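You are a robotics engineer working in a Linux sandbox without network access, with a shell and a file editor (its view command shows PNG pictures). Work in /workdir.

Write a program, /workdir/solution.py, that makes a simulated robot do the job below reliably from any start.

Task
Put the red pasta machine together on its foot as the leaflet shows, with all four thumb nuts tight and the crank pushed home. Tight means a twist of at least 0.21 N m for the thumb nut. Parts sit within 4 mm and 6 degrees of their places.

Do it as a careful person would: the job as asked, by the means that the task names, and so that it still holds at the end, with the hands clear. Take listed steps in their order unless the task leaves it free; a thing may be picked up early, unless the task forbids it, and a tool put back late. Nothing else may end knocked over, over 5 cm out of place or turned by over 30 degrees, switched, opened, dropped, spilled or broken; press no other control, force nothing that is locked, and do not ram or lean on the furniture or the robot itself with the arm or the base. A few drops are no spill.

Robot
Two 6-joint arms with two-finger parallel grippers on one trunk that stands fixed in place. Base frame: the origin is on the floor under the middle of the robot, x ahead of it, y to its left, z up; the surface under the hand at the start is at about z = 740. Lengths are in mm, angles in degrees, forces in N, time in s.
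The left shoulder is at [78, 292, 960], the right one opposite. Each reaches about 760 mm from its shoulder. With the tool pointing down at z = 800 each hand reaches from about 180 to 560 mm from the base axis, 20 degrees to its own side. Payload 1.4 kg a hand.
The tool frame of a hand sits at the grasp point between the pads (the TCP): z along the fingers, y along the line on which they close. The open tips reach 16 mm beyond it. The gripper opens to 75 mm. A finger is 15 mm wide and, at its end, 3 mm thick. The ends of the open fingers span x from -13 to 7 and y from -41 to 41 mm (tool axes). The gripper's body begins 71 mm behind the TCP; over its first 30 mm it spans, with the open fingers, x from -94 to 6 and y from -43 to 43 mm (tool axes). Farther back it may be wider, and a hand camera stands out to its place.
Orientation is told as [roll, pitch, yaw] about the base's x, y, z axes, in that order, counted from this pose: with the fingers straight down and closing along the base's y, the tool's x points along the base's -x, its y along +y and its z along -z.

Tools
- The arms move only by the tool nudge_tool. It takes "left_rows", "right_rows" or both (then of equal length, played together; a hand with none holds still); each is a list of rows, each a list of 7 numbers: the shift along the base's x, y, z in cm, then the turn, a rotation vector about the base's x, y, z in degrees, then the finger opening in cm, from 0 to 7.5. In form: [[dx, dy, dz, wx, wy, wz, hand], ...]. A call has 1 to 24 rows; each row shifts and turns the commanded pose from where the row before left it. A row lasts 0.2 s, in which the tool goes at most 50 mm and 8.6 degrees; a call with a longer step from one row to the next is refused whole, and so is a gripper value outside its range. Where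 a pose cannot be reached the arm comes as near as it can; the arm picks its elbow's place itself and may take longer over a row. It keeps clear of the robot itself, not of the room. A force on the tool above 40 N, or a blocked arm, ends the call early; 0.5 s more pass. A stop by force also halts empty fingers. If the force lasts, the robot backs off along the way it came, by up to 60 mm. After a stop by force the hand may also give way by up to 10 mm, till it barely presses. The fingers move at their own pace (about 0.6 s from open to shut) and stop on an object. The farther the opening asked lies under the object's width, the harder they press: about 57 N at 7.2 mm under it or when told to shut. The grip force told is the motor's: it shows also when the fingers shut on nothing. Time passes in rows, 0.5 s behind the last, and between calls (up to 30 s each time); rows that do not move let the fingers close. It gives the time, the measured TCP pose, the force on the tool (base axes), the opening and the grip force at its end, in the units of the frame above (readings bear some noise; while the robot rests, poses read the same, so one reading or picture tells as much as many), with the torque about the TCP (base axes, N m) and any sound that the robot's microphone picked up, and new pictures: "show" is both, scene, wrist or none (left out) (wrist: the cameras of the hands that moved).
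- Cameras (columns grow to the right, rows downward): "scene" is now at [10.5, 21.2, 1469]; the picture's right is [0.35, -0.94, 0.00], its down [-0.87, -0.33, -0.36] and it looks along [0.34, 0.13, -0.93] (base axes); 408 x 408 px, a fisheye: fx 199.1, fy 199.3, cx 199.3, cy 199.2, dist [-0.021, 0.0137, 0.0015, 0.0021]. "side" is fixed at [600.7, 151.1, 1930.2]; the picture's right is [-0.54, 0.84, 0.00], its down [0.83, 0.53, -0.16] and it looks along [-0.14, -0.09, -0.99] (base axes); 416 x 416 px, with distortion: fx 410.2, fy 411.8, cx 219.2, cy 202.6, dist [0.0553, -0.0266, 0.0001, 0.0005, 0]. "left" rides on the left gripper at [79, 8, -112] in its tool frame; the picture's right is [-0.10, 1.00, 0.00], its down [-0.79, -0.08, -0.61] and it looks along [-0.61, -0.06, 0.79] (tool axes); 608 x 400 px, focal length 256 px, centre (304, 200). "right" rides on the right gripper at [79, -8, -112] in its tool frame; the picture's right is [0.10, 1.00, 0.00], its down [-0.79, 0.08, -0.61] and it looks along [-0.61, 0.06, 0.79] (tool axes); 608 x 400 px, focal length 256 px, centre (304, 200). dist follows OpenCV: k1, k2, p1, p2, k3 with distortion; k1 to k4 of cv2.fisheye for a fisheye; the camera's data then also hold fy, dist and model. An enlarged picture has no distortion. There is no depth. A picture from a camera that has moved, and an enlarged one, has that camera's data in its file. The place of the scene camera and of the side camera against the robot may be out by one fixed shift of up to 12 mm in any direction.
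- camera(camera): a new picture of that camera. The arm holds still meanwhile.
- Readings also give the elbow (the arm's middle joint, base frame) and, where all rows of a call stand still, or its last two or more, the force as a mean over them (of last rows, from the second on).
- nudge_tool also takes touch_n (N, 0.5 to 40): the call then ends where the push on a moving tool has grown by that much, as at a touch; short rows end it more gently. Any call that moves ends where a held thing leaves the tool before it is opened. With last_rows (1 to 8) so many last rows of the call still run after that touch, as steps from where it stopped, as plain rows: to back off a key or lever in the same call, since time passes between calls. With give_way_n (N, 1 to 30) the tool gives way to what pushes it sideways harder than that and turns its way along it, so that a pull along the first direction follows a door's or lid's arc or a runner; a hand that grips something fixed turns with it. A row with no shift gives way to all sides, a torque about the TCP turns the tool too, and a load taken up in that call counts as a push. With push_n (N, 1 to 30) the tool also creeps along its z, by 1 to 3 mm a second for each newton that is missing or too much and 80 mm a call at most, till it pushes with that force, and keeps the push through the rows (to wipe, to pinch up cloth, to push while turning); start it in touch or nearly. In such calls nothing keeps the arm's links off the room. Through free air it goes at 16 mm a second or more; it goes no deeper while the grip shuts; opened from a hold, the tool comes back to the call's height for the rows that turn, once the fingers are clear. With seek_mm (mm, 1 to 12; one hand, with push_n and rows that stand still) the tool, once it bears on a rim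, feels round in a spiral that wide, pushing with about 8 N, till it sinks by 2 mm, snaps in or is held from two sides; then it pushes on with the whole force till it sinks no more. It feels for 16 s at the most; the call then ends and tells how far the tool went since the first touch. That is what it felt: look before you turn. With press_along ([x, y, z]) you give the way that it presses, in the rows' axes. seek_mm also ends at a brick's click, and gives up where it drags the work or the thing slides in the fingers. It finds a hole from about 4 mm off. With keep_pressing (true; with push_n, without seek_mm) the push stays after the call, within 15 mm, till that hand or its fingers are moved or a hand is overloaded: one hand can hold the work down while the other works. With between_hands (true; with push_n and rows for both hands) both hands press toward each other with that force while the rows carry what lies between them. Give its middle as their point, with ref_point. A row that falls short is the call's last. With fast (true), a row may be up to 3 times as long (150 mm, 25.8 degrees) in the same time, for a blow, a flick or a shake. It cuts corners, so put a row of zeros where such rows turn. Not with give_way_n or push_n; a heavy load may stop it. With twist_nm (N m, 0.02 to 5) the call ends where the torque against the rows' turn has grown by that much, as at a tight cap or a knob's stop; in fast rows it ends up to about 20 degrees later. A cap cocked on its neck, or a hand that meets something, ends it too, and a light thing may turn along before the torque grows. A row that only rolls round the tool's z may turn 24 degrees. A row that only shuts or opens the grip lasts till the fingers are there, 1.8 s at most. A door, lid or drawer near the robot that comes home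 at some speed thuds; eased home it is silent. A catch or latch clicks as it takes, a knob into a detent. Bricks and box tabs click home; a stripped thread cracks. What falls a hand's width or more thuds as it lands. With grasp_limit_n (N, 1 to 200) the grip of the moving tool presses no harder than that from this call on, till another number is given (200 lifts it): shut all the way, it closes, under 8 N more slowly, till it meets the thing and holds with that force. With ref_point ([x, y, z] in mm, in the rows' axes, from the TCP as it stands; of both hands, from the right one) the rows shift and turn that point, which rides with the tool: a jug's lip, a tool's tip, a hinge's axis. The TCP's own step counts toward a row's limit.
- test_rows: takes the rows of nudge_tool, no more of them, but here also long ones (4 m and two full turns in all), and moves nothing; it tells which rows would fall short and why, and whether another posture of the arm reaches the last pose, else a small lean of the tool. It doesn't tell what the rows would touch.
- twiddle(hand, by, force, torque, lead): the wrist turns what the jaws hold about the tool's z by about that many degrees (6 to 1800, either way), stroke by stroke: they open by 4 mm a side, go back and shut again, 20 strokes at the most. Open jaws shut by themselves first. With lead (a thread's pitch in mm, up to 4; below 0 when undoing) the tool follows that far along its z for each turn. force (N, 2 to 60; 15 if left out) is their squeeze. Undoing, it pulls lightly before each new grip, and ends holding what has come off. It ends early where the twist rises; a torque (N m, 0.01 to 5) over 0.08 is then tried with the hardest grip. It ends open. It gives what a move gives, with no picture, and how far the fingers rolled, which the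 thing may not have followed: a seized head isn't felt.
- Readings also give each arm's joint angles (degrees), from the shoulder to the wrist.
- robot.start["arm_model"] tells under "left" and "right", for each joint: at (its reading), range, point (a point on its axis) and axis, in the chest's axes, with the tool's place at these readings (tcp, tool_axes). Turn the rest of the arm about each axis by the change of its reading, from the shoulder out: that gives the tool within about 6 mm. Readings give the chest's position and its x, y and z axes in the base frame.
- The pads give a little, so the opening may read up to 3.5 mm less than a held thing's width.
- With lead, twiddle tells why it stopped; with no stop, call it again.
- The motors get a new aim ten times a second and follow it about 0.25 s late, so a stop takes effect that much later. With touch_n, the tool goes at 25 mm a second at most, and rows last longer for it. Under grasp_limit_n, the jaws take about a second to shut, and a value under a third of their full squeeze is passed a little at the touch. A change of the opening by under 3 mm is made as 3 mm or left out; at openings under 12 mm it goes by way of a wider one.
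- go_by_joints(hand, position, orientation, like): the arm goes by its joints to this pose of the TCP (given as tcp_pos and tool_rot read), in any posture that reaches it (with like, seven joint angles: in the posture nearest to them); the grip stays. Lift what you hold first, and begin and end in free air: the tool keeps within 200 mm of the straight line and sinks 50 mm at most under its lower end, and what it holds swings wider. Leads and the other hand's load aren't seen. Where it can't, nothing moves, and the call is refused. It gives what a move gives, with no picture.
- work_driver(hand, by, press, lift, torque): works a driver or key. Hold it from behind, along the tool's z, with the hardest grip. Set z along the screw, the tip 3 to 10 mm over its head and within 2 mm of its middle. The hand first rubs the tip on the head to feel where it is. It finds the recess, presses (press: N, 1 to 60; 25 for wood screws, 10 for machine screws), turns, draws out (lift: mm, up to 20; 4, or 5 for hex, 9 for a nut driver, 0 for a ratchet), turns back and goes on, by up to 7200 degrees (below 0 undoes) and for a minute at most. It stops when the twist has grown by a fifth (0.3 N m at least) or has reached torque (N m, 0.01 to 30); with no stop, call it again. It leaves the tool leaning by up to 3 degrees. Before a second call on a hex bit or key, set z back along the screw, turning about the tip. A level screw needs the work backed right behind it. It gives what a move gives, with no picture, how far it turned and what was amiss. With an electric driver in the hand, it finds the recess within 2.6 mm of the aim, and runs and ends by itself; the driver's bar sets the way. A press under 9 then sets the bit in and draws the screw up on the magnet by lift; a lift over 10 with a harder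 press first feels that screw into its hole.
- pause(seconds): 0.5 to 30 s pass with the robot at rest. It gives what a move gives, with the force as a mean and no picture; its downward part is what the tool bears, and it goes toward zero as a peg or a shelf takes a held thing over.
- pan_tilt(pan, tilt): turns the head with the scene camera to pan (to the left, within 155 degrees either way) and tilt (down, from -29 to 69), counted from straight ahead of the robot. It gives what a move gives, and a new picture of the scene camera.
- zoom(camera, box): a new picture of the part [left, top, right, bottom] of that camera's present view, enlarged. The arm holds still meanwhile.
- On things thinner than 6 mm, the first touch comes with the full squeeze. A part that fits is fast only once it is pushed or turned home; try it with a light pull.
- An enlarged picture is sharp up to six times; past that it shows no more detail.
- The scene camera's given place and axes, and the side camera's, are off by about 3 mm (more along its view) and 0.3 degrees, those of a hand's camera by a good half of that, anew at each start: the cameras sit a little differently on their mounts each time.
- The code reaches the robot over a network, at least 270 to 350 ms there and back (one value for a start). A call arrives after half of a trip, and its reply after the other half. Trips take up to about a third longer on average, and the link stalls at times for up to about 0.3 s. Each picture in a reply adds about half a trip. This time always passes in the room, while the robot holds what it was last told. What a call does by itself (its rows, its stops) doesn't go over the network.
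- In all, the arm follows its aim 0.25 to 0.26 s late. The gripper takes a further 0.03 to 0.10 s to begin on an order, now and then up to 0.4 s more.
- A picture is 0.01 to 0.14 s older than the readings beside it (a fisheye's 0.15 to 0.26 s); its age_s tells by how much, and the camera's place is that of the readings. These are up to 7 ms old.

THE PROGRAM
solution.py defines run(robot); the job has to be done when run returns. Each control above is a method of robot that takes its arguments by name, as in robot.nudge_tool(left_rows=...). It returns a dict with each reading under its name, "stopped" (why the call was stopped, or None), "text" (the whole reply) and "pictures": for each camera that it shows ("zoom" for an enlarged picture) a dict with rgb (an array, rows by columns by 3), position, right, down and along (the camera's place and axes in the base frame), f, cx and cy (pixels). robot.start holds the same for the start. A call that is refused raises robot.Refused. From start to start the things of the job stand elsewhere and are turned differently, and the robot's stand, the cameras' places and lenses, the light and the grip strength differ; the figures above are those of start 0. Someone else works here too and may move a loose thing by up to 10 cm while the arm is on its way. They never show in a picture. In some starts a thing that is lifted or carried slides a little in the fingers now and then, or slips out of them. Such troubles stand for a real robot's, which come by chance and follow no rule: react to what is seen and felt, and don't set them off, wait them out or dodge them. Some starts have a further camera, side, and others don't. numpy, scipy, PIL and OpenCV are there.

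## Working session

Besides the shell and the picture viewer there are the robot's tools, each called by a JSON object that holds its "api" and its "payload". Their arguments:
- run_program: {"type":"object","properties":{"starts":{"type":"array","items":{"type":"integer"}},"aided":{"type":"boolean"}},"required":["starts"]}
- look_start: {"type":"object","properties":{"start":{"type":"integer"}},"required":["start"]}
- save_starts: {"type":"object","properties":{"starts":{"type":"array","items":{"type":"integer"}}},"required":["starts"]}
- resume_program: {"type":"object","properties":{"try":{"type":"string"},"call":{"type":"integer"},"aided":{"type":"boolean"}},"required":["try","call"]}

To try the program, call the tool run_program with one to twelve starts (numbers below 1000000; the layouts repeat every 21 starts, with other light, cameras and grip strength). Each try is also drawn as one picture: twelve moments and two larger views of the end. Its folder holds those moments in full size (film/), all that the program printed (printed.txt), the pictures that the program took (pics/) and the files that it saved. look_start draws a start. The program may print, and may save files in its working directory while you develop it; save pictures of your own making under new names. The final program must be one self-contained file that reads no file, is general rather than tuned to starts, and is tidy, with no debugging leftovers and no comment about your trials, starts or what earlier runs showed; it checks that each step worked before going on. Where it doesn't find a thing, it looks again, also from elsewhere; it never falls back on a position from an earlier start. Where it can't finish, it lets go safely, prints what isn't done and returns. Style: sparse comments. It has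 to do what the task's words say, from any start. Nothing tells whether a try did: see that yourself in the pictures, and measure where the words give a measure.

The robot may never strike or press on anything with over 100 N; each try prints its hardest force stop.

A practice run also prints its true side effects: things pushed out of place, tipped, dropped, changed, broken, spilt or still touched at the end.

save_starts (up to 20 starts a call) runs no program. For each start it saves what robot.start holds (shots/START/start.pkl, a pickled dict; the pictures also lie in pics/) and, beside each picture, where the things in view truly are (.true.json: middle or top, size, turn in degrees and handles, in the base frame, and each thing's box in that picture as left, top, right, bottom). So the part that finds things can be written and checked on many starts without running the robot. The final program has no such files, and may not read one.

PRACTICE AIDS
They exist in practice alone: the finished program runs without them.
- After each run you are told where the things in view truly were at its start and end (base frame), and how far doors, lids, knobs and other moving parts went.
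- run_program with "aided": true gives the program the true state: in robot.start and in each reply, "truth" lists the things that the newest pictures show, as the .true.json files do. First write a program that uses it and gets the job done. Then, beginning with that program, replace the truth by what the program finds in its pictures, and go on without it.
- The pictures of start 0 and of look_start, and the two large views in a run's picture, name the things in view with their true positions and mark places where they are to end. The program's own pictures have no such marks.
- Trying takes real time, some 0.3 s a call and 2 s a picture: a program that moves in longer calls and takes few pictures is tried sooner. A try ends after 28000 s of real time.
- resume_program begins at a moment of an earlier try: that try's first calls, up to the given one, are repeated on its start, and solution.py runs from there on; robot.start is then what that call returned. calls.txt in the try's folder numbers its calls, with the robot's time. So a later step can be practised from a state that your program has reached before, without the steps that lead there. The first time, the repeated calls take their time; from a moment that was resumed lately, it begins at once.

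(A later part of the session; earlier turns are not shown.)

```bash
cd /workdir && cat src/e_view.py src/f_bench.py
```

```text
# ---------------------------------------------------------------- pictures

# Per material: log(R/G), log(B/G) and log brightness against the table's, each with its spread.
COLOURS = {GREEN: (0.01, 0.05, -0.01, 0.06, -0.15, 0.3), RED: (1.05, 0.25, -0.03, 0.1, -0.9, 0.45),
           BRASS: (0.3, 0.12, -0.65, 0.18, -0.3, 0.35), BLUE: (-0.25, 0.15, 0.55, 0.15, -0.6, 0.4),
           BLACK: (0.15, 0.06, 0.09, 0.06, -1.1, 0.3), WOOD: (0.4, 0.07, -0.2, 0.1, -0.15, 0.4),
           PALE: (0.15, 0.05, 0.07, 0.05, 0.3, 0.35)}


def to_pixels(picture, points):
    """Where points of the base frame lie in a picture as the robot gives it."""
    local = apply(inv(picture_place(picture)), points)
    off = norm(local[..., :2], axis=-1, keepdims=True) + 1e-9
    tangent = off / local[..., 2:]
    if picture.get('model') == 'fisheye':
        theta = np.arctan2(off, local[..., 2:])
        tangent = theta * np.polyval(np.r_[picture['dist'][::-1], 1], theta ** 2)
    return (picture['cx'], picture['cy']) + picture['f'] * tangent * local[..., :2] / off


def stitched(whole, tiles, f=1000):
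    """One picture from enlarged parts of another, each brought to its exposure."""
    corners = np.array([(np.array(c) - (t['cx'], t['cy'])) / t['f'] for t in tiles for c in (0, t['rgb'].shape[1::-1])])
    low = corners.min(0)
    size = tuple(((corners.max(0) - low) * f).astype(int))
    total = np.zeros((*size[::-1], 4), np.float32)
    for tile in tiles:
        view = View(tile, picture_place(whole))
        grid = np.mgrid[8:view.size[0]:12, 8:view.size[1]:12].reshape(2, -1).T
        at = to_pixels(whole, view.eye + 500 * view.rays(grid)).astype(int).clip(0, np.array(whole['rgb'].shape[1::-1]) - 1)
        gain = np.median((whole['rgb'][at[:, 1], at[:, 0]] + 1.0) / (view.rgb[grid[:, 1], grid[:, 0]] + 1.0), 0)
        weight = np.outer(*[np.minimum(np.arange(n), np.arange(n)[::-1]).clip(0, 20) ** 2 for n in view.size[::-1]])
        k = f / view.f
        total += cv2.warpAffine(np.float32(np.dstack([view.rgb * gain * weight[..., None], weight])),
                                np.c_[np.eye(2) * k, -view.centre * k - low * f - 0.5], size)
    rgb = (total[..., :3] / (total[..., 3:] + 1e-6)).clip(0, 255).astype(np.uint8)
    return {'rgb': rgb, 'f': f, 'cx': -low[0] * f, 'cy': -low[1] * f}


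def depth_along(bodies, origin, rays):
    """How far each ray runs till it meets one of the bodies."""
    depth = np.full(len(rays), np.inf)
    for shape, place in bodies:
        to = apply(place, shape.middle) - origin
        near = np.flatnonzero(to @ to - (rays @ to).clip(0) ** 2 < shape.radius ** 2)
        if len(near):
            depth[near] = np.minimum(depth[near], shape.cast(apply(inv(place), origin), rays[near] @ place[:3, :3])[0])
    return depth


class Fit:
    def __init__(self, motion, centre, information, quality, count):
        self.motion, self.centre, self.information, self.quality, self.count = motion, centre, information, quality, count
        self.twist = twist_at(motion, centre)


class View:
    """A picture without distortion, the place it was taken from, and balls that stand for the arms in its way."""

    def __init__(self, picture, place):
        self.place, self.f, self.rgb = place, picture['f'], picture['rgb']
        self.centre, self.size = np.array([picture['cx'], picture['cy']]) - 0.5, np.array(self.rgb.shape[1::-1])
        self.tone = cv2.GaussianBlur(np.sqrt(self.rgb.astype(np.float32) / 255), (0, 0), 0.7)
        self.like = self.hidden = None
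        self.balls = np.zeros((0, 4))

    @property
    def eye(self):
        return self.place[:3, 3]

    def pixels(self, points):
        local = (points - self.eye) @ self.place[:3, :3]
        return self.f * local[..., :2] / local[..., 2:].clip(5) + self.centre

    def rays(self, pixels):
        return unit(np.insert((np.asarray(pixels) - self.centre) / self.f, 2, 1, -1)) @ self.place[:3, :3].T

    def ground(self, pixels, z=TABLE_Z):
        rays = self.rays(pixels)
        return self.eye + rays * (z - self.eye[2]) / np.minimum(rays[..., 2:], -0.02)

    def inside(self, pixels, margin=3):
        return ((pixels > margin) & (pixels < self.size - 1 - margin)).all(-1)

    def scale(self, point):
        return self.f / max((point - self.eye) @ self.place[:3, 2], 20)

    def open_to(self, points, screens):
        """Which of the points nothing covers."""
        far, rays, to = norm(points - self.eye, axis=1), unit(points - self.eye), self.balls[:, :3] - self.eye
        along = rays @ to.T
        shaded = (np.sum(to * to, 1) - along ** 2 < self.balls[:, 3] ** 2) & (along < far[:, None])
        return ~shaded.any(1) & (depth_along(screens, self.eye, rays) > far - 0.6)

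    def edges(self, bodies, screens=()):
        """The points on the bodies' edges that can be seen: place, pixel, normal in the picture and length in pixels."""
        found = []
        for shape, place in bodies:
            to = apply(inv(place), self.eye) - shape.at
            a, b = np.sum(to * shape.n1, 1) > 0, np.sum(to * shape.n2, 1) > 0
            i = np.where(shape.crease, a | b, a != b)
            found.append(np.c_[apply(place, shape.at[i]), (shape.tangent * shape.length[:, None])[i] @ place[:3, :3].T])
        points, spans = np.hsplit(np.vstack(found), 2)
        pixels = self.pixels(points)
        along = self.pixels(points + spans) - pixels
        i = np.flatnonzero(self.inside(pixels) & (norm(along, axis=1) > 0.1))
        i = i[self.open_to(points[i], [*bodies, *screens])]
        return points[i], pixels[i], unit(along[i])[:, ::-1] * (1, -1), norm(along[i], axis=1)

    def steps_near(self, pixels, normals, reach):
        """The three strongest steps in colour across each edge point: how far off, and how sure."""
        across, tangents = np.arange(-reach - 1, reach + 2)[:, None], normals[:, None, ::-1] * (-1, 1)
        colour = 0
        for k in (-1.5, 0, 1.5):
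            at = (pixels[:, None] + normals[:, None] * across + k * tangents).astype(np.float32)
            colour = colour + cv2.remap(self.tone, at, None, cv2.INTER_LINEAR, borderMode=cv2.BORDER_REPLICATE) / 3
        g = norm(colour[:, 2:] - colour[:, :-2], axis=2)
        tops = np.where((g[:, 1:-1] > g[:, 2:]) & (g[:, 1:-1] >= g[:, :-2]), g[:, 1:-1], 0)
        j = np.argsort(-tops, 1)[:, :3]
        a, b, c, top = (np.take_along_axis(m, j + k, 1) for m, k in ((g, 0), (g, 1), (g, 2), (tops, 0)))
        return j + 1 - reach + np.clip(0.5 * (a - c) / (a - 2 * b + c - 1e-9), -0.5, 0.5), top ** 2 / (top ** 2 + 0.03 ** 2)

    def measure(self, bodies, screens, pivot, reach):
        """Per edge point: the steps near it, how it shifts with a twist about pivot, and its length in pixels."""
        points, pixels, normals, lengths = self.edges(bodies, screens)
        if len(points) < 6:
            return np.zeros((0, 13))
        local = apply(inv(self.place), points)
        slope = np.c_[normals, -np.sum(normals * local[:, :2], 1) / local[:, 2]] * self.f / local[:, 2:] @ self.place[:3, :3].T
        return np.c_[(*self.steps_near(pixels, normals, reach), slope, np.radians(np.cross(points - pivot, slope)), lengths)]

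    def fit(self, bodies, covariance, screens=(), start=np.eye(4), reaches=(12, 7, 4, 4), partner=None):
        """The rigid motion that lays the bodies' edges on the picture's; covariance holds about the first one's middle."""
        centre = apply(bodies[0][1], bodies[0][0].middle)
        prior, motion, views = np.linalg.inv(covariance), start, [self] + [partner] * bool(partner)
        for reach in reaches:
            pivot = apply(motion, centre)
            found = [view.measure([(s, motion @ p) for s, p in bodies], screens, pivot, reach) for view in views]
            off, sure, slope, lengths = np.hsplit(np.vstack(found), (3, 6, 12))
            if not len(off):
                return Fit(motion, centre, np.zeros((6, 6)), 0.0, 0)
            so_far, step, share = np.r_[pivot - centre, rotvec(motion)], np.zeros(6), np.minimum(lengths[:, 0] / 8, 1)
            for sigma in np.geomspace(reach / 2, max(0.8, reach / 6), 6):
                weights = sure * np.exp(-0.5 * ((off - (slope @ step)[:, None]) / sigma) ** 2)
                weights /= weights.sum(1, keepdims=True) + 0.1
                information = slope.T @ (slope * (weights.sum(1) * share)[:, None]) / sigma ** 2
                pull = slope.T @ (np.sum(weights * off, 1) * share) / sigma ** 2
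                step = np.linalg.solve(information + prior, pull - prior @ so_far)
            motion = nudged(motion, step, pivot)
        lengths = np.concatenate([rows[:, 12] * (self.scale(centre) / view.scale(centre)) ** 0.7 for rows, view in zip(found, views)])
        return Fit(motion, centre, information, np.average(weights.sum(1), weights=lengths), lengths.sum())

    def colour_fit(self, body, screens):
        """How much of a body shows its colours, less what doesn't (mm2)."""
        shape, place = body
        pixels = self.pixels(apply(place, shape.corners))
        low, high = pixels.min(0).clip(0, self.size - 1), pixels.max(0).clip(0, self.size - 1)
        step = max(1.0, np.sqrt(np.prod(high - low) / 2500))
        pixels = np.mgrid[low[0]:high[0]:step, low[1]:high[1]:step].reshape(2, -1).T
        rays = self.rays(pixels)
        depth, material = shape.cast(apply(inv(place), self.eye), rays @ place[:3, :3])
        i = np.flatnonzero(np.isfinite(depth))
        i = i[self.open_to(self.eye + rays[i] * depth[i, None], screens)]
        x, y = np.int32(pixels[i] + 0.5).T
        area = (step / self.scale(apply(place, shape.middle))) ** 2
        return area * sum(self.like[m][y, x][material[i] == m].sum() for m in shape.materials)

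    def classify(self):
        """Works out, per material, how well each pixel shows it: from -1 to 1."""
        blank = self.rgb.max(2) == 0
        self.hidden = blank.astype(np.uint8)
        if self.like:
            return self
        logs = np.log(cv2.GaussianBlur(self.rgb.astype(np.float32), (0, 0), 0.8) + 4)
        features = [logs[..., 0] - logs[..., 1], logs[..., 2] - logs[..., 1], logs[..., 1]]
        red, blue, light = few = np.array([f[::5, ::5].ravel() for f in features])
        green = few[:, (red < 0.02) & (2 * red + blue < -0.15) & (blue < 0.1) & (light > 3.6)]
        table = np.median(green, 1) if green.shape[1] > 200 else np.float32((-0.12, -0.13, 4.5))
        odds = {}
        for material, numbers in COLOURS.items():
            off = sum(((f - (t + m)) / s) ** 2 for f, t, m, s in zip(features, table, numbers[::2], numbers[1::2]))
            odds[material] = (1 + off / 8) ** -5 / float(np.prod(numbers[1::2]))
        half = sum(odds.values()) / 2
        self.like = {material: np.where(blank, 0, p / half - 1) for material, p in odds.items()}
        self.like[MIRROR] = np.maximum(self.like[PALE], -0.3 * self.like[RED])
        return self

    def paint(self, canvas, body, value=None, k=1.0, shift=0.0):
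        """Draws a body in its materials' numbers, or in one value."""
        shape, place = body
        eye = apply(inv(place), self.eye)
        for piece in sorted(shape.pieces, key=lambda p: -norm((p.low + p.high) / 2 - eye)):
            outline = np.int32((self.pixels(apply(place, piece.corners)) * k + shift).clip(-3e4, 3e4) * 16)
            cv2.fillConvexPoly(canvas, cv2.convexHull(outline), piece.material if value is None else value, cv2.LINE_8, 4)

    def hide(self, bodies):
        """What these bodies cover tells nothing about anything else."""
        canvas = np.zeros_like(self.hidden)
        for body in bodies:
            self.paint(canvas, body, 1)
        self.hidden |= cv2.dilate(canvas, np.ones((3, 3), np.uint8))

    def match(self, shape, places, reach):
        """Slides the shape's colours over the picture by up to reach mm, from each of the places.

        Gives per place the area that agrees (mm2), its share of the part in view, that part's share and the shift."""
        middle = apply(places[0], shape.middle)
        scale, at = self.scale(middle), self.pixels(middle)
        k = min(1.0, 70 / (shape.radius * scale))
        spans = [np.abs(self.pixels(apply(p, shape.corners)) - at).max() for p in places[::len(places) // 6 + 1]]
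        half, slide = min(int(max(spans) * k * 1.15) + 3, 250), int(reach * scale * k)
        warp, size = np.c_[np.eye(2) * k, half + slide - at * k], (2 * (half + slide) + 1,) * 2
        seen = 1 - cv2.warpAffine(self.hidden, warp, size, flags=cv2.INTER_NEAREST, borderValue=1)
        window = np.dstack([cv2.warpAffine(self.like[m], warp, size) * seen - 0.08 * (1 - seen) for m in shape.materials])
        results = []
        for place in places:
            canvas = np.full((6 * half + 3,) * 2, ANY, np.uint8)
            self.paint(canvas, (shape, place), None, 3 * k, 3 * (half - at * k) + 1)
            canvas = canvas[1::3, 1::3]
            template = np.float32(canvas[..., None] == shape.materials)
            _, best, _, (x, y) = cv2.minMaxLoc(cv2.matchTemplate(np.float32(window), template, cv2.TM_CCORR))
            shown, whole = np.sum(seen[y:y + 2 * half + 1, x:x + 2 * half + 1][canvas != ANY]) + 1, template.sum() + 1
            results.append((best / (k * scale) ** 2, (best + 0.08 * (whole - shown)) / shown, shown / whole,
                            (np.array([x, y]) - slide) / k))
        return results

    def locate(self, shape, place, reach, depths, yaws):
        """Where the shape's colours fit best, up to reach mm across the view from a place."""
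        centre = apply(place, shape.middle)
        ray = unit(centre - self.eye)
        places = [nudged(place, np.r_[ray * far, UP * yaw], centre) for far in depths for yaw in yaws]
        (*_, shift), best = max(zip(self.match(shape, places, reach), places), key=lambda r: r[0][0] * (1 + r[0][1]))
        return shifted(best, (self.rays(self.pixels(centre) + shift) - ray) * norm(centre - self.eye))


# ---------------------------------------------------------------- what stands on the table

FRAMES = ('dial frame', 'crank frame')
PARTS = {'dial frame': 1, 'crank frame': 1, 'chute': 1, 'scraper': 2, 'bearing': 4, 'roller': 2, 'yoke': 2, 'nut': 4,
         'hopper': 1, 'crank': 1}
MAIN_MATERIAL = {'dial frame': RED, 'crank frame': RED, 'yoke': RED, 'bearing': BRASS, 'scraper': BLUE, 'crank': WOOD,
                 'chute': PALE, 'hopper': PALE, 'roller': PALE, 'nut': BLACK}
# After how many degrees about the upright a part looks the same again.
PERIOD = {'scraper': 180, 'bearing': 180, 'roller': 180, 'yoke': 180, 'hopper': 180, 'nut': 30}
# The ways a part can lie, the usual one first.
FRAME_RESTS = [EYE, rx(90), rx(-70), rx(180), ry(90)]
RESTS = {'dial frame': FRAME_RESTS, 'crank frame': FRAME_RESTS, 'chute': [EYE, ry(90), ry(206)],
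         'scraper': [EYE, ry(90), ry(180)], 'bearing': [EYE, rx(90), ry(90), rx(180)], 'roller': [EYE],
         'yoke': [EYE, rx(90), rx(168)], 'nut': [EYE, rx(180), rx(90)], 'hopper': [EYE, rx(180), ry(70)],
         'crank': [ry(-90), ry(90)]}


def nearest_rest(thing):
    return max(RESTS[thing.kind], key=lambda rest: rest[2] @ thing.place[2, :3])


def levelled(thing):
    """The turn of a part that lies flat about as this one does."""
    rest = nearest_rest(thing)
    return rz(yaw_of(thing.place[:3, :3] @ rest.T)) @ rest


class Sighting:
    def __init__(self, view, kind, place, fit):
        area, agreement, self.shown, _ = view.match(SHAPES[kind], [place], 0)[0]
        self.kind, self.place, self.fit, self.quality, self.agreement = kind, place, fit, fit.quality, agreement
        self.score, self.outline = area * fit.quality, fit.count * (fit.quality - 0.55) / view.scale(fit.centre)
        self.good = agreement > 0.2 and fit.quality > 0.52 and agreement + fit.quality > 0.95 and self.shown > 0.12


class Bench:
    """The table, the walls beside it and the things on it."""

    def __init__(self):
        self.things, self.fixtures, self.walls, self.table = [], {}, [], None

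    @property
    def foot(self):
        return self.fixtures['foot']

    def bodies(self, but=()):
        return [t.body() for t in [*self.fixtures.values(), *self.things] if t not in but]

    def missing(self):
        kinds = [t.kind for t in self.things]
        short = [kind for kind, count in PARTS.items() if kinds.count(kind) < count]
        return list(dict.fromkeys([*FRAMES, *short])) if set(short) & set(FRAMES) else short

    def on_table(self, points, margin=0.0):
        place, half = self.table
        return (np.abs(apply(inv(place), points)[..., :2]) < half - margin).all(-1)

    def floor(self, points):
        """The height of what a thing would rest on, under each point."""
        if 'rack' not in self.fixtures:
            return np.full(points.shape[:-1], TABLE_Z)
        board = SHAPES['rack'].pieces[0].high
        return TABLE_Z + board[2] * (np.abs(apply(inv(self.fixtures['rack'].place), points)) < board)[..., :2].all(-1)

    def rested(self, shape, turn, at, rock=False):
        """The pose of a shape that rests with its middle above a point; with rock, it tips along its length."""
        places = []
        for tip in np.arange(-14, 15, 1.0) if rock else [0]:
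            tipped = rot(unit(np.cross(UP, turn[:, 1])) * tip) @ turn
            place = pose(tipped, np.r_[at[:2], 0] - tipped @ shape.middle)
            points = apply(place, shape.at if rock else shape.corners)
            lift = np.max((self.floor(points) if rock else TABLE_Z) - points[:, 2])
            places.append((lift, shifted(place, lift * UP)))
        return min(places, key=lambda p: p[0])[1]

    def near_rack(self, shape, place):
        return self.floor(apply(place, shape.at[::4])).max() > TABLE_Z

    def slid(self, view, shape, place, shift):
        """The place moved over the table so that it shifts by so many pixels."""
        middle = apply(place, shape.middle)
        return shifted(place, view.ground(view.pixels(middle) + shift, middle[2]) - middle)

    def sight(self, view, kind, place, screens, sway=0.0):
        """Settles a guess at a part on the picture's edges and rates it; sway is the camera's doubt in height."""
        shape = SHAPES[kind]
        middle = apply(place, shape.middle)
        raised = shifted(place, view.ground(view.pixels(middle), middle[2] + 8) - middle)
        loose = kind in ('scraper', 'roller') and self.near_rack(shape, raised)
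        place = raised if loose else place
        first, tilt = int(np.clip(4 * view.scale(place[:3, 3]), 6, 14)), 0.3 + sway / 2
        for _ in range(1 + loose):
            if loose:
                level = rot(np.cross(UP, place[:3, 1]) * np.degrees(place[2, 1])) @ place[:3, :3]
                pixel = view.pixels(apply(place, shape.middle))
                for _ in range(2):
                    place = self.rested(shape, level, view.ground(pixel, apply(place, shape.middle)[2]), True)
            doubt = spread(rz(yaw_of(place)), 6, 6, 0.3 + sway * (1 + loose), tilt + 3 * loose,
                           tilt + 10 * loose * (kind == 'scraper'), 8)
            fit = view.fit([(shape, place)], doubt, screens, reaches=(first, first * 2 // 3, 4))
            place = fit.motion @ place
        return Sighting(view, kind, place, fit)

    def settle(self, view, kind, place, screens, doubt):
        """The same for a part whose place is known within some mm."""
        first = int(np.clip(1.5 * doubt * view.scale(place[:3, 3]), 6, 16))
        tilt = 0.3 * doubt + 4 * (kind == 'scraper')
        covariance = spread(rz(yaw_of(place)), doubt, doubt, 0.5 * doubt, 0.3 * doubt, tilt, doubt)
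        fit = view.fit([(SHAPES[kind], place)], covariance, screens, reaches=(first, first * 2 // 3, 5, 4))
        return Sighting(view, kind, fit.motion @ place, fit)

    def refind(self, view, thing, screens, doubt):
        """The best sighting of a part that lies within some mm of where it was, and at about the same height."""
        starts, height = [thing.place], thing.middle()[2]
        for reach, step in ((4.5, 0), (2, 1), (1.5, 0.6), (1, 0.3))[:4 if doubt > 3 else 2]:
            middle = apply(starts[-1], thing.shape.middle)
            places = [nudged(starts[-1], np.r_[0, 0, 0, yaw * UP], middle) for yaw in np.unique(np.array([-1, 0, 1]) * step * doubt)]
            (*_, shift), best = max(zip(view.match(thing.shape, places, reach * doubt), places), key=lambda r: r[0][0] * (1 + r[0][1]))
            starts.append(self.slid(view, thing.shape, best, shift))
        middle = apply(starts[-1], thing.shape.middle)
        starts += [shifted(starts[-1], view.ground(view.pixels(middle), height + s * 0.8 * doubt) - middle) for s in BOTH]
        return max((self.settle(view, thing.kind, start, screens, doubt) for start in starts),
                   key=lambda s: s.score * (1 - 0.06 * ((apply(s.place, thing.shape.middle)[2] - height) / doubt) ** 2))

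    def in_machine(self, thing):
        return thing.middle()[2] > TABLE_Z + 35 and (np.abs(apply(inv(self.foot.place), thing.middle())[:2]) < (88, 108)).all()

    def search(self, view, kind, turns, pixel, reach, screens, sway=0.0, tries=3):
        """The best sightings of a part in one of these turns, near a pixel."""
        shape = SHAPES[kind]
        height = apply(self.rested(shape, turns[0], UP), shape.middle)[2]
        places = [self.rested(shape, turn, view.ground(pixel, height)) for turn in turns]
        ranked = sorted(zip(view.match(shape, places, reach), places), key=lambda r: -r[0][0])
        chosen = []
        for (area, agreement, _, shift), place in ranked:
            if len(chosen) < tries and area > 0.6 * ranked[0][0][0] and agreement > 0.15 and all(
                    norm(offset(place, other)[3:]) > 20 for other, _ in chosen):
                chosen.append((place, self.slid(view, shape, place, shift)))
        return [self.sight(view, kind, place, screens, sway) for _, place in chosen]

    def turns(self, kind, rest):
        step = min(30.0, 420 / SHAPES[kind].radius)
        period = PERIOD.get(kind, 360) if rest[2, 2] ** 2 > 0.99 else 360
        return [rz(yaw) @ rest for yaw in np.linspace(0, period, int(period / step), endpoint=False)]

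    def prepare(self, view, screens):
        """Sets a picture up for finding parts: only the table counts, and not what is known on it."""
        view.classify()
        y, x = np.mgrid[:view.size[1]:4, :view.size[0]:4]
        within = self.on_table(view.ground(np.dstack([x, y]), TABLE_Z + 4), 2)
        within = cv2.resize(np.uint8(within), tuple(view.size), interpolation=cv2.INTER_NEAREST)
        view.hidden |= (within == 0) & (view.like[RED] < 0) & (view.like[BLUE] < 0)
        view.hide([body for body in screens if body[0] is not SHAPES['rack']])
        if 'rack' in self.fixtures:
            board = np.zeros_like(view.hidden)
            view.paint(board, self.fixtures['rack'].body(), 1)
            view.like[WOOD][cv2.dilate(board, np.ones((5, 5), np.uint8)) > 0] = 0

    def discover(self, view, screens=(), sway=0.0, fallen=False):
        """Adds the missing parts that a picture shows; with fallen, also those that lie in another way."""
        screens = list(screens)
        self.prepare(view, self.bodies() + screens)
        found = []
        for material in dict.fromkeys(MAIN_MATERIAL.values()):
            spent = np.zeros_like(view.hidden)
            for _ in range(14):
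                kinds = [k for k in self.missing() if MAIN_MATERIAL[k] == material]
                mask = np.uint8((view.like[material] > 0.2) & (view.hidden + spent == 0))
                count, labels, stats, centres = cv2.connectedComponentsWithStats(
                    cv2.morphologyEx(mask, cv2.MORPH_OPEN, np.ones((3, 3), np.uint8)))
                if count < 2 or not kinds:
                    break
                blob = 1 + np.argmax(stats[1:, cv2.CC_STAT_AREA])
                if stats[blob, cv2.CC_STAT_AREA] < 40 * view.scale(view.ground(centres[blob])) ** 2:
                    break
                sightings = [s for kind in kinds for rest in RESTS[kind][:None if fallen else 1]
                             for s in self.search(view, kind, self.turns(kind, rest), centres[blob],
                                                  0.7 * SHAPES[kind].radius + 5, self.bodies() + screens, sway)]
                if globals().get('DEBUG'): print(material, view.ground(centres[blob]), stats[blob, 4], [(s.kind, round(s.agreement, 2), round(s.quality, 2), round(s.shown, 2), round(s.score)) for s in sightings])  # DEBUG
                sightings = [s for s in sightings if s.good and self.room_for(s)]
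                if sightings:
                    best = max(sightings, key=lambda s: s.score)
                    found.append(Thing(best.kind, best.place))
                    found[-1].sighting = best
                    self.things.append(found[-1])
                    view.hide([found[-1].body()])
                    view.hidden |= cv2.dilate(view.hidden, np.ones((7, 7), np.uint8)) & (labels == blob)
                else:
                    spent[labels == blob] = 1
        if any(t.kind in FRAMES for t in found):
            self.tell_frames_apart(view, [t for t in found if t.kind in FRAMES], screens)
        return found

    def room_for(self, sighting):
        points = apply(sighting.place, SHAPES[sighting.kind].at[::3])
        others = [body for body in self.bodies() if body[0] is not SHAPES['rack']]
        return self.on_table(points.mean(0)) and all(np.mean(s.distance(apply(inv(p), points)) < -2) < 0.2 for s, p in others)

    def find_fixture(self, view, kind, near, reach, yaws):
        shape = SHAPES[kind]
        for _ in range(2):
            places = [self.rested(shape, rz(yaw), near) for yaw in yaws]
            (_, agreement, _, shift), place = max(zip(view.match(shape, places, reach), places), key=lambda r: r[0][0])
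            place, reach = self.slid(view, shape, place, shift), 30
            near = apply(place, shape.middle)
        free = 10 if kind == 'foot' else 0.5
        fit = view.fit([(shape, place)], spread(EYE, 10, 10, free, 0.3, 0.3, 4), self.bodies(), reaches=(14, 9, 6, 4, 4))
        if agreement > 0.2 and fit.quality > 0.35:
            self.fixtures[kind] = Thing(kind, fit.motion @ place)
            self.fixtures[kind].sighting = (agreement, fit.quality)

    def find_table(self, view):
        green = cv2.morphologyEx(np.uint8(view.like[GREEN] > 0.6), cv2.MORPH_OPEN, np.ones((9, 9), np.uint8))
        _, labels, stats, _ = cv2.connectedComponentsWithStats(green)
        y, x = np.nonzero(labels == 1 + np.argmax(stats[1:, cv2.CC_STAT_AREA]))
        points = view.ground(np.c_[x, y][::7])
        centre, _, yaw = cv2.minAreaRect(np.float32(points[:, :2]))
        place = pose(rz((yaw + 45) % 90 - 45), (*centre, TABLE_Z))
        half = np.abs(apply(inv(place), points))[:, :2].max(0)
        self.table = place, half
        self.walls = [(place[:3, i], place[:3, i] @ place[:3, 3] + half[i]) for i in (0, 1)]

    def survey(self, view):
        """Reads the first picture of the whole table. The foot's known height sets the camera right."""
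        self.find_table(view.classify())
        self.prepare(view, [])
        self.find_fixture(view, 'foot', self.table[0][:3, 3], 300, np.arange(-30, 31, 3))
        if 'foot' not in self.fixtures:
            raise Trouble('the foot is not in sight')
        level = pose(rz(yaw_of(self.foot.place)), (*self.foot.place[:2, 3], TABLE_Z + FOOT_HEIGHT))
        view.place, self.foot.place = level @ inv(self.foot.place) @ view.place, level
        self.find_table(view)
        for kind, yaws in (('leaflet', np.arange(-20, 21, 2)), ('rack', np.arange(-45, 46, 3))):
            view.hide(self.bodies())
            self.find_fixture(view, kind, self.table[0][:3, 3] + (200 * (kind == 'leaflet'), 0, 0), 450, yaws)
        self.discover(view)

    def tell_frames_apart(self, view, frames, screens):
        """The side frames differ only in their boss, which may face away; evidence for kind and side adds up."""
        self.prepare(view, [*self.bodies(frames), *screens])
        for frame in frames:
            others = [*self.bodies([frame]), *screens]
            seen = [self.settle(view, kind, frame.place @ pose(rz(a)), others, 2) for kind in FRAMES for a in (0, 180)]
            log('     frames', [(round(s.score), round(s.outline), round(yaw_of(s.place))) for s in seen])  # DEBUG
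            if any(s.good for s in seen):
                frame.evidence += np.reshape([s.score + 6 * s.outline for s in seen], (2, 2)) * view.scale(frame.middle())
        both = [t for t in self.things if t.kind in FRAMES]
        orders = [kinds for kinds in itertools.permutations((0, 1), len(both))
                  if all(FRAMES[k] == t.kind for k, t in zip(kinds, both) if t.fitted)]
        for k, frame in zip(max(orders, key=lambda kinds: sum(t.evidence[k].max() for k, t in zip(kinds, both))), both):
            flip = not frame.fitted and frame.evidence[k, 1] > frame.evidence[k, 0]
            frame.become(FRAMES[k], frame.place @ pose(rz(180 * flip)))
            frame.evidence = np.roll(frame.evidence, int(flip), 1)
```

```bash
cd /workdir && sed -n 1,290p src/g_plan.py
```

```text
# ---------------------------------------------------------------- grasps

PINCH = np.array([-1.0, 0.0, 9.0])
LENS, GAZE = np.array([79.0, 0.0, -112.0]), np.array([-0.61, 0.0, 0.79])
HANDLE = np.array([0.0, -30.0, -58.4])
X, Y, Z = EYE


def finger_balls():
    """Balls that fill a finger: centre, radius and the margin to keep."""
    balls = []
    for z in (14.5, 11.5, 8, 4, -1, -7, -14, -23, -34, -46, -58):
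        far, inner, outer = (np.interp(-z, -FINGER[:, 0], FINGER[:, i]) for i in (1, 2, 3))
        r = (outer - inner) / 2
        count = int((FINGER_EDGE - far - 2 * r) / (1.6 * r + 2)) + 2
        balls += [(x, inner + r, z, r, 0.04 * (14.5 - z)) for x in np.linspace(far + r, FINGER_EDGE - r, count)]
    return np.array(balls)


FINGER_BALLS = finger_balls()
# Link, centre and radius with the margin to keep.
ARM_BALLS = np.array([(6, x, y, -77, 17) for x in np.linspace(-83, -5, 5) for y in np.linspace(-34, 34, 5)]
                     + [(6, -44, 0, z, 36) for z in (-105, -130, -155)] + [(6, -84, 0, -95, 20), (6, 85, 0, -120, 24)]
                     + [(6, x, 0, -122, 13) for x in (0, 18, 36, 54)]
                     + [(4, 0, 0, 0, 46), (3, 70, 0, -74, 50), (3, 60, 0, -30, 48), (3, 0, 0, 0, 50), (2, 0, 0, 0, 55)]
                     + [(2, x, 0, 60, 48) for x in (40, 90, 140, 190)] + [(1, 0, 0, z, 52) for z in (80, 140, 200)], float)


def carried(places, points):
    """Points as each of an array of poses carries them."""
    return np.einsum('nij,kj->nki', places[:, :3, :3], points, optimize=True) + places[:, None, :3, 3]


def finger_centres(tools, widths):
    sides = [carried(tools, FINGER_BALLS[:, :3] * (1, s, 1)) + (s * widths / 2 * tools[:, :3, 1].T).T[:, None] for s in BOTH]
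    return np.concatenate(sides, 1)


def sites(kind):
    """Where a part can be pinched: point, closing axis, width, cost, and whether that serves only to fetch it."""
    def signed(*values):
        return sorted({s * v for v in values for s in BOTH})

    def around(point, axis, width, cost, step=15, rough=False):
        return [(point, rot(axis * a) @ X, width, cost, rough) for a in range(0, 180, step)]

    if kind in FRAMES:
        return ([((x, 0, z), Y, 22, abs(x) / 12 + (z > 50), abs(x) > 35) for x in signed(0, 16, 30, 47) for z in (54, 47)]
                + [((x, 0, 31), Y, 22, 4, True) for x in signed(47)]
                + [((0, 19, 30), X, 32 if kind == 'dial frame' else 22, 5, True), ((0, -2, 31), Z, 62, 5, False)])
    if kind == 'chute':
        return [((0, y, z), X, 52, abs(y) / 12 + z - 9, abs(y) > 45) for y in signed(0, 20, 40, 58) for z in (8, 9.5, 11)]
    if kind == 'scraper':
        return ([((0, y, z), X, 4, abs(y) / 20 + z / 3 - 3, abs(y) > 50) for y in signed(0, 20, 40, 66) for z in (10, 12)]
                + [((x, y, 7.5), Z, 15, 5, False) for x in signed(3) for y in signed(0, 40)])
    if kind == 'bearing':
        return ([((x, 0, z), Y, 14, 1.5 * (x == 0) + z / 4 - 5, False) for x in signed(0, 6.5) for z in (21, 24)]
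                + [((0, 0, z), X, 23, 2, False) for z in (12, 22)] + [((0, 0, 6), Y, 14, 2, False), ((0, 0, 15), Z, 30, 4, True)])
    if kind == 'roller':
        return [s for y in signed(0, 14, 35, 62) for s in around((0, y, 0), Y, 25, abs(y) / 7, 12, abs(y) > 20)]
    if kind == 'yoke':
        return ([((x, 0, 24.5), Y, 22, abs(x) / 12, abs(x) > 35) for x in signed(0, 16, 30, 47)]
                + [((x, 0, 26.4), Z, 11, 5, False) for x in signed(14)])
    if kind == 'nut':
        return around((0, 0, 12), Z, 27.5, 0) + [((0, 0, 8.5), Z, 17, 3, True)]
    if kind == 'hopper':
        return ([((0, y, z), Y, 3.2, 1, False) for y in signed(69.4) for z in (23, 27)]
                + [((0, y, 32), X, 56.6, 1 + abs(y) / 20, False) for y in signed(0, 25, 50)]
                + [((s * 24.3, y, 27), ry(s * 19.8) @ X, 2.5, 3 + abs(y) / 25, False) for s in BOTH for y in signed(0, 40)])
    return (around((0, -9, 0), Y, 20, 2, 15, True) + around(HANDLE, Y, 19.2, 1, 10) + around(HANDLE - 16 * Y, Y, 19.2, 2, 10)
            + [((0, -7.5, z), Y, 4.7, 2, True) for z in (-20, -32)])


class Grasps:
    """Tool poses in a part's frame that pinch it without touching it elsewhere."""

    def __init__(self, kind):
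        rows = []
        for point, axis, width, cost, rough in sites(kind):
            first = unit(np.cross(axis, Z if abs(axis[2]) < 0.999 else Y))
            backs = (0,) if kind == 'chute' else (0, 3)
            for along, y, back in itertools.product([rot(axis * a) @ first for a in range(0, 360, 9)], (axis, -axis), backs):
                turn = np.c_[np.cross(y, along), y, along]
                rows.append((pose(turn, point - turn @ PINCH - back * along), width, cost + back / 2, rough))
        tools, widths, costs, rough = map(np.array, zip(*rows))
        free = (SHAPES[kind].distance(finger_centres(tools, widths + 4)) > np.tile(FINGER_BALLS[:, 3], 2) + 0.3).all(1)
        near = ARM_BALLS[ARM_BALLS[:, 0] == 6]
        free &= (SHAPES[kind].distance(carried(tools, near[:, 1:4])) > near[:, 4]).all(1)
        if kind == 'scraper':
            ends = carried(np.linalg.inv(tools), np.array([(0, -83, 7), (0, 83, 7)])) - LENS
            costs = costs + 4 * ~((unit(ends) @ GAZE > 0.82) & (ends[..., 0] > -70)).any(1)
        self.tools, self.widths, self.costs, self.rough = tools[free], widths[free], costs[free], rough[free]
        self.grips, self.spans = self.tools, self.widths

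    def slanted(self, shape, reached):
        """The same grips, taken at a slant: the part turns as the pads close on it."""
        angles = np.array([(a, b) for a in (0, -15, 15, -29, 29, -42, 42) for b in (0, -20, 20, -40, 40) if 0 < np.hypot(a, b) < 52])
        tools = self.tools[:, None] @ np.array([nudged(np.eye(4), (0, 0, 0, a, 0, b), PINCH) for a, b in angles])
        i, j = np.nonzero(reached(tools))
        tools, spans, caught = tools[i, j], np.full(len(i), np.inf), np.zeros((len(i), 2), bool)
        pads = np.tile((FINGER_BALLS[:, 2] < 10) & (FINGER_BALLS[:, 2] > -8), 2)
        for extra in np.arange(44, -8, -4):
            gaps = shape.distance(finger_centres(tools, (self.widths[i] + extra).clip(0))) - np.tile(FINGER_BALLS[:, 3], 2)
            spans = np.where((gaps.min(1) > -0.3) & ((extra == 44) | (spans == self.widths[i] + extra + 4)), self.widths[i] + extra, spans)
            caught |= (pads & (gaps < -0.5)).reshape(len(i), 2, -1).any(2)
        good = caught.all(1) & (spans < 68)
        other, i, j = copy.copy(self), i[good], j[good]
        other.tools, other.spans, other.grips, other.widths = tools[good], spans[good], self.tools[i], self.widths[i]
        other.costs, other.rough = self.costs[i] + 2 + (norm(angles[j] * (1, 0.7), axis=1) / 13) ** 2, np.ones(len(i), bool)
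        return other


def way_out(tools):
    """The steepest way up that keeps the fingers in their planes."""
    y = tools[..., :3, 1]
    return unit(UP - y * y[..., 2:] - 0.05 * tools[..., :3, 2])


def raised(tools, by):
    tools = tools.copy()
    tools[..., :3, 3] += by
    return tools


# ---------------------------------------------------------------- planning

ROOMY, HOVER, OTHER_ARM = 10.0, 45.0, 265.0
PARK = np.array([-8.0, -25, 108, 75, 90, 0])
ALOFT = np.array([-6.0, -25, 100, 25, 90, 0])


class Target:
    """A pose to bring a part to, from so far along a direction; the hand may have to shift on from there."""

    def __init__(self, place, cost=0.0, entry=30.0, way=UP, seat=None, turned=False, onward=None):
        self.place, self.cost, self.entry, self.way = place, cost, entry, way
        self.seat, self.final, self.turned, self.onward = seat, seat is not None, turned, onward

    def adopt(self, place, axis):
        """Takes over how a part is turned about an axis round which it looks the same."""
        turn = pose(rot(axis * (rotvec(inv(self.place) @ place) @ axis)))
        self.place, self.seat = self.place @ turn, self.seat @ turn


class Move:
    """A pinch, told in the part's frame, and where the part goes with it."""

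    def __init__(self, arm, grasps, index, gap, target, cost):
        self.arm, self.gap, self.target, self.cost = arm, gap, target, cost
        self.tool, self.grip, self.rough = grasps.tools[index], grasps.grips[index], grasps.rough[index]
        self.width, self.span = grasps.widths[index], grasps.spans[index]


def stroke_costs(wrist, reached):
    """The cost of a short stroke from each of the evenly turned poses along the last axis, going clockwise."""
    free, steps = reached, 0
    for k in range(1, 11):
        free = free & np.roll(reached & (np.abs(wrist - np.roll(wrist, -1, -1)) < 60), k, -1)
        steps = steps + free
    return np.where(steps >= 3, 0.6 * (10 - steps), np.inf)


class Planner:
    def __init__(self, bench, arms):
        self.bench, self.arms, self.known = bench, arms, {}

    def grasps(self, kind):
            self.known[kind] = Grasps(kind)
        return self.known[kind]

    def clearance(self, centres, radii, but=(), cap=ROOMY, table=True):
        """The least gap, up to cap, between each row of balls and the room."""
        points, radii = centres.reshape(-1, 3), np.broadcast_to(radii, centres.shape[:2]).ravel()
        above = points[:, 2] - TABLE_Z - radii
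        gaps = np.minimum(cap, above + np.minimum(3, 3 * above + 2)) if table else np.full(len(points), float(cap))
        for normal, level in self.bench.walls:
            gaps = np.minimum(gaps, level - 5 - points @ normal - radii)
        x, y, z = points.T.copy()
        for shape, place in self.bench.bodies(but) + [(TRUNK, np.eye(4))]:
            corners = apply(place, shape.corners)
            low, high, reach = corners.min(0), corners.max(0), radii + cap
            i = np.flatnonzero((z - reach < high[2]) & (y - reach < high[1]) & (y + reach > low[1]))
            i = i[(x[i] - reach[i] < high[0]) & (x[i] + reach[i] > low[0])]
            local = apply(inv(place), points[i])
            for piece in shape.pieces if len(i) else []:
                j = np.flatnonzero(np.maximum(piece.low - local, local - piece.high).max(1) < reach[i])
                gaps[i[j]] = np.minimum(gaps[i[j]], piece.distance(local[j]) - radii[i[j]])
        return gaps.reshape(centres.shape[:2]).min(1)

    def arm_clearance(self, arm, q, widths, but=(), cap=ROOMY, load=None):
        """The same for an arm in each of the postures q, its fingers at each of the widths, with a load in its hand."""
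        links = arm.links(q)
        centres = [carried(links[k], ARM_BALLS[ARM_BALLS[:, 0] == k, 1:4]) for k in (6, 4, 3, 2, 1)]
        centres += [finger_centres(links[6], w + np.zeros(len(q))) for w in widths]
        radii = np.r_[ARM_BALLS[:, 4], np.tile(FINGER_BALLS[:, 3] + FINGER_BALLS[:, 4], 2 * len(widths))]
        if load is not None:
            centres, radii = centres + [carried(links[6], load)], np.r_[radii, np.full(len(load), 2.0)]
        centres = np.concatenate(centres, 1)
        return np.minimum(self.clearance(centres, radii, but, cap), (centres[..., 1] * arm.side - radii).min(1) + OTHER_ARM)

    def route(self, arm, goal, opening):
        """The corners of a way through joint space that keeps clear of the room."""
        held = [arm.held] if arm.held else []
        load = apply(arm.in_hand, arm.held.shape.at[::len(arm.held.shape.at) // 90]) if held else None
        widths, nodes = {arm.width, max(opening, arm.width)}, [arm.q, goal]
        for q in nodes[:2]:
            tool = arm.tool(q)
            back = unit((arm.tool(PARK)[:3, 3] - tool[:3, 3]) * (1, 1, 0))
            options = [arm.joints(shifted(tool, up * UP + pull * back)) for up, pull in ((45, 0), (100, 15), (160, 70))]
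            options += [q - (0, a, 0, 0, 0, 0) for a in (7, 18)] + [np.r_[q[0], PARK[1:k], q[k:]] for k in (4, 6)]
            nodes += [option for option in options if slack(option) > 2]
        nodes = np.array(nodes + [PARK])
        ends = arm.tool(nodes[:2])[:, :3, 3]
        rooms = self.arm_clearance(arm, nodes[:2], widths, held, 28, load)
        costs = norm((nodes[:, None] - nodes) * (8, 8, 7, 6, 5, 5), axis=2) / 40 + 3
        checked = set()
        while True:
            before, way = dijkstra(costs, indices=1, return_predecessors=True)[1], [0]
            while way[-1] != 1:
                way.append(before[way[-1]])
            fresh = {tuple(sorted(edge)) for edge in zip(way, way[1:])} - checked
            if not fresh:
                return nodes[way[1:]]
            for a, b in fresh:
                path = np.array(arm.sweep(nodes[a], nodes[b], 14))
                away = norm(arm.tool(path)[:, None, :3, 3] - ends, axis=2)
                lack = (rooms - 2 + 0.25 * away).min(1).clip(None, 28) - self.arm_clearance(arm, path, widths, held, 28, load)
                costs[a, b] = costs[b, a] = costs[a, b] + 3 * lack.max().clip(0)
            checked |= fresh

    def strain(self, arm, tools, away, elbow=30, least=2.5):
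        """Postures for tool poses, and how awkward they are there and a way off; inf out of reach."""
        q, off = arm.joints(tools), arm.joints(raised(tools, away))
        spare = np.minimum(slack(q), slack(off) + 1)
        with np.errstate(invalid='ignore'):
            cost = ((14 - spare).clip(0) / 3 + (50 - q[..., 2]).clip(0) / 10 + (np.abs(q[..., 4] - 90) / 50) ** 4
                    + (np.degrees(np.arccos(-tools[..., 2, 2].clip(-1, 1))) / 36) ** 2)
            return q, np.where((spare > least) & (np.abs(q[..., 4] - 90) < 76) & (q[..., 2] > elbow), cost, np.inf)

    def picks(self, arm, thing, place, grasps, among):
        """The cost of each of these grasps on a part at a place, and how far the fingers may stand off it."""
        tools, widths = place @ grasps.tools[among], grasps.spans[among]
        q, cost = self.strain(arm, tools, HOVER * way_out(tools))
        gaps, i = np.zeros(len(among)), np.flatnonzero(np.isfinite(cost))
        if len(i):
            room = self.arm_clearance(arm, q[i], [widths[i], widths[i] + 6], [thing], 6)
            cost[i] += np.where(room > 0.5, 5 / room.clip(0.5), np.inf)
            i = i[room > 0.5]
            gaps[i] = 3
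        if len(i):
            tips = finger_centres(tools[i], np.minimum(widths[i] + 18, 75))
            wide = self.clearance(tips, np.tile(FINGER_BALLS[:, 3], 2), [thing], 3, False) > 2.5
            gaps[i[wide]], cost[i[~wide]] = 9, cost[i[~wide]] + 2
        if len(i) and grasps.tools is not grasps.grips:
            swung = carried(tools[i] @ np.linalg.inv(grasps.grips[among[i]]), thing.shape.at[::len(thing.shape.at) // 40])
            cost[i] += 6 * (self.clearance(swung, 0, [thing], 3, False) < 2)
        return cost + grasps.costs[among], gaps

    def drops(self, arm, thing, grips, widths, costs, targets, limit=np.inf, leeway=0.0, enough=1):
        """The cost of each pair of a grip and a target; room for the hand is checked till enough cheap ones are found."""
        places, away = np.array([t.place for t in targets]), np.array([t.way * t.entry for t in targets])
        tools = places[None] @ grips[:, None]
        q, cost = self.strain(arm, tools, away, 46 - 8 * leeway, 5.5 - 1.5 * leeway)
        postures = [q]
        if targets[0].final:
            cost = cost + (6 * (tools[..., 2, :3] @ GAZE + 0.5).clip(0)) ** 2
        if targets[0].turned:
            cost = cost + stroke_costs(q[..., 5], np.isfinite(cost))
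        if targets[0].onward is not None:
            q, more = self.strain(arm, raised(tools, np.array([t.onward for t in targets])), HOVER * UP, 35, 4 - leeway)
            postures, cost = postures + [q], cost + more / 4
        cost = (cost + costs[:, None] + [t.cost for t in targets]).ravel()
        order, total = np.argsort(cost)[:8000], np.full(len(cost), np.inf)
        for start in range(0, len(order), 200):
            i = order[start:start + 200]
            i = i[cost[i] + 0.8 < min(limit, np.sort(total)[:enough][-1])]
            if not len(i):
                break
            width = widths[i // len(targets)]
            room = leeway + np.min([self.arm_clearance(arm, q.reshape(-1, 6)[i], [width, width + 5], [thing], 6) for q in postures], 0)
            total[i] = cost[i] + np.where(room > 0.3, 5 / room.clip(0.3), np.inf)
        return np.where(total < limit, total, np.inf).reshape(len(grips), -1)

    def best_target(self, arm, targets, leeway=2.0):
        """The best of the targets for the part in a hand, if it can reach any."""
        if not targets:
            return None
```

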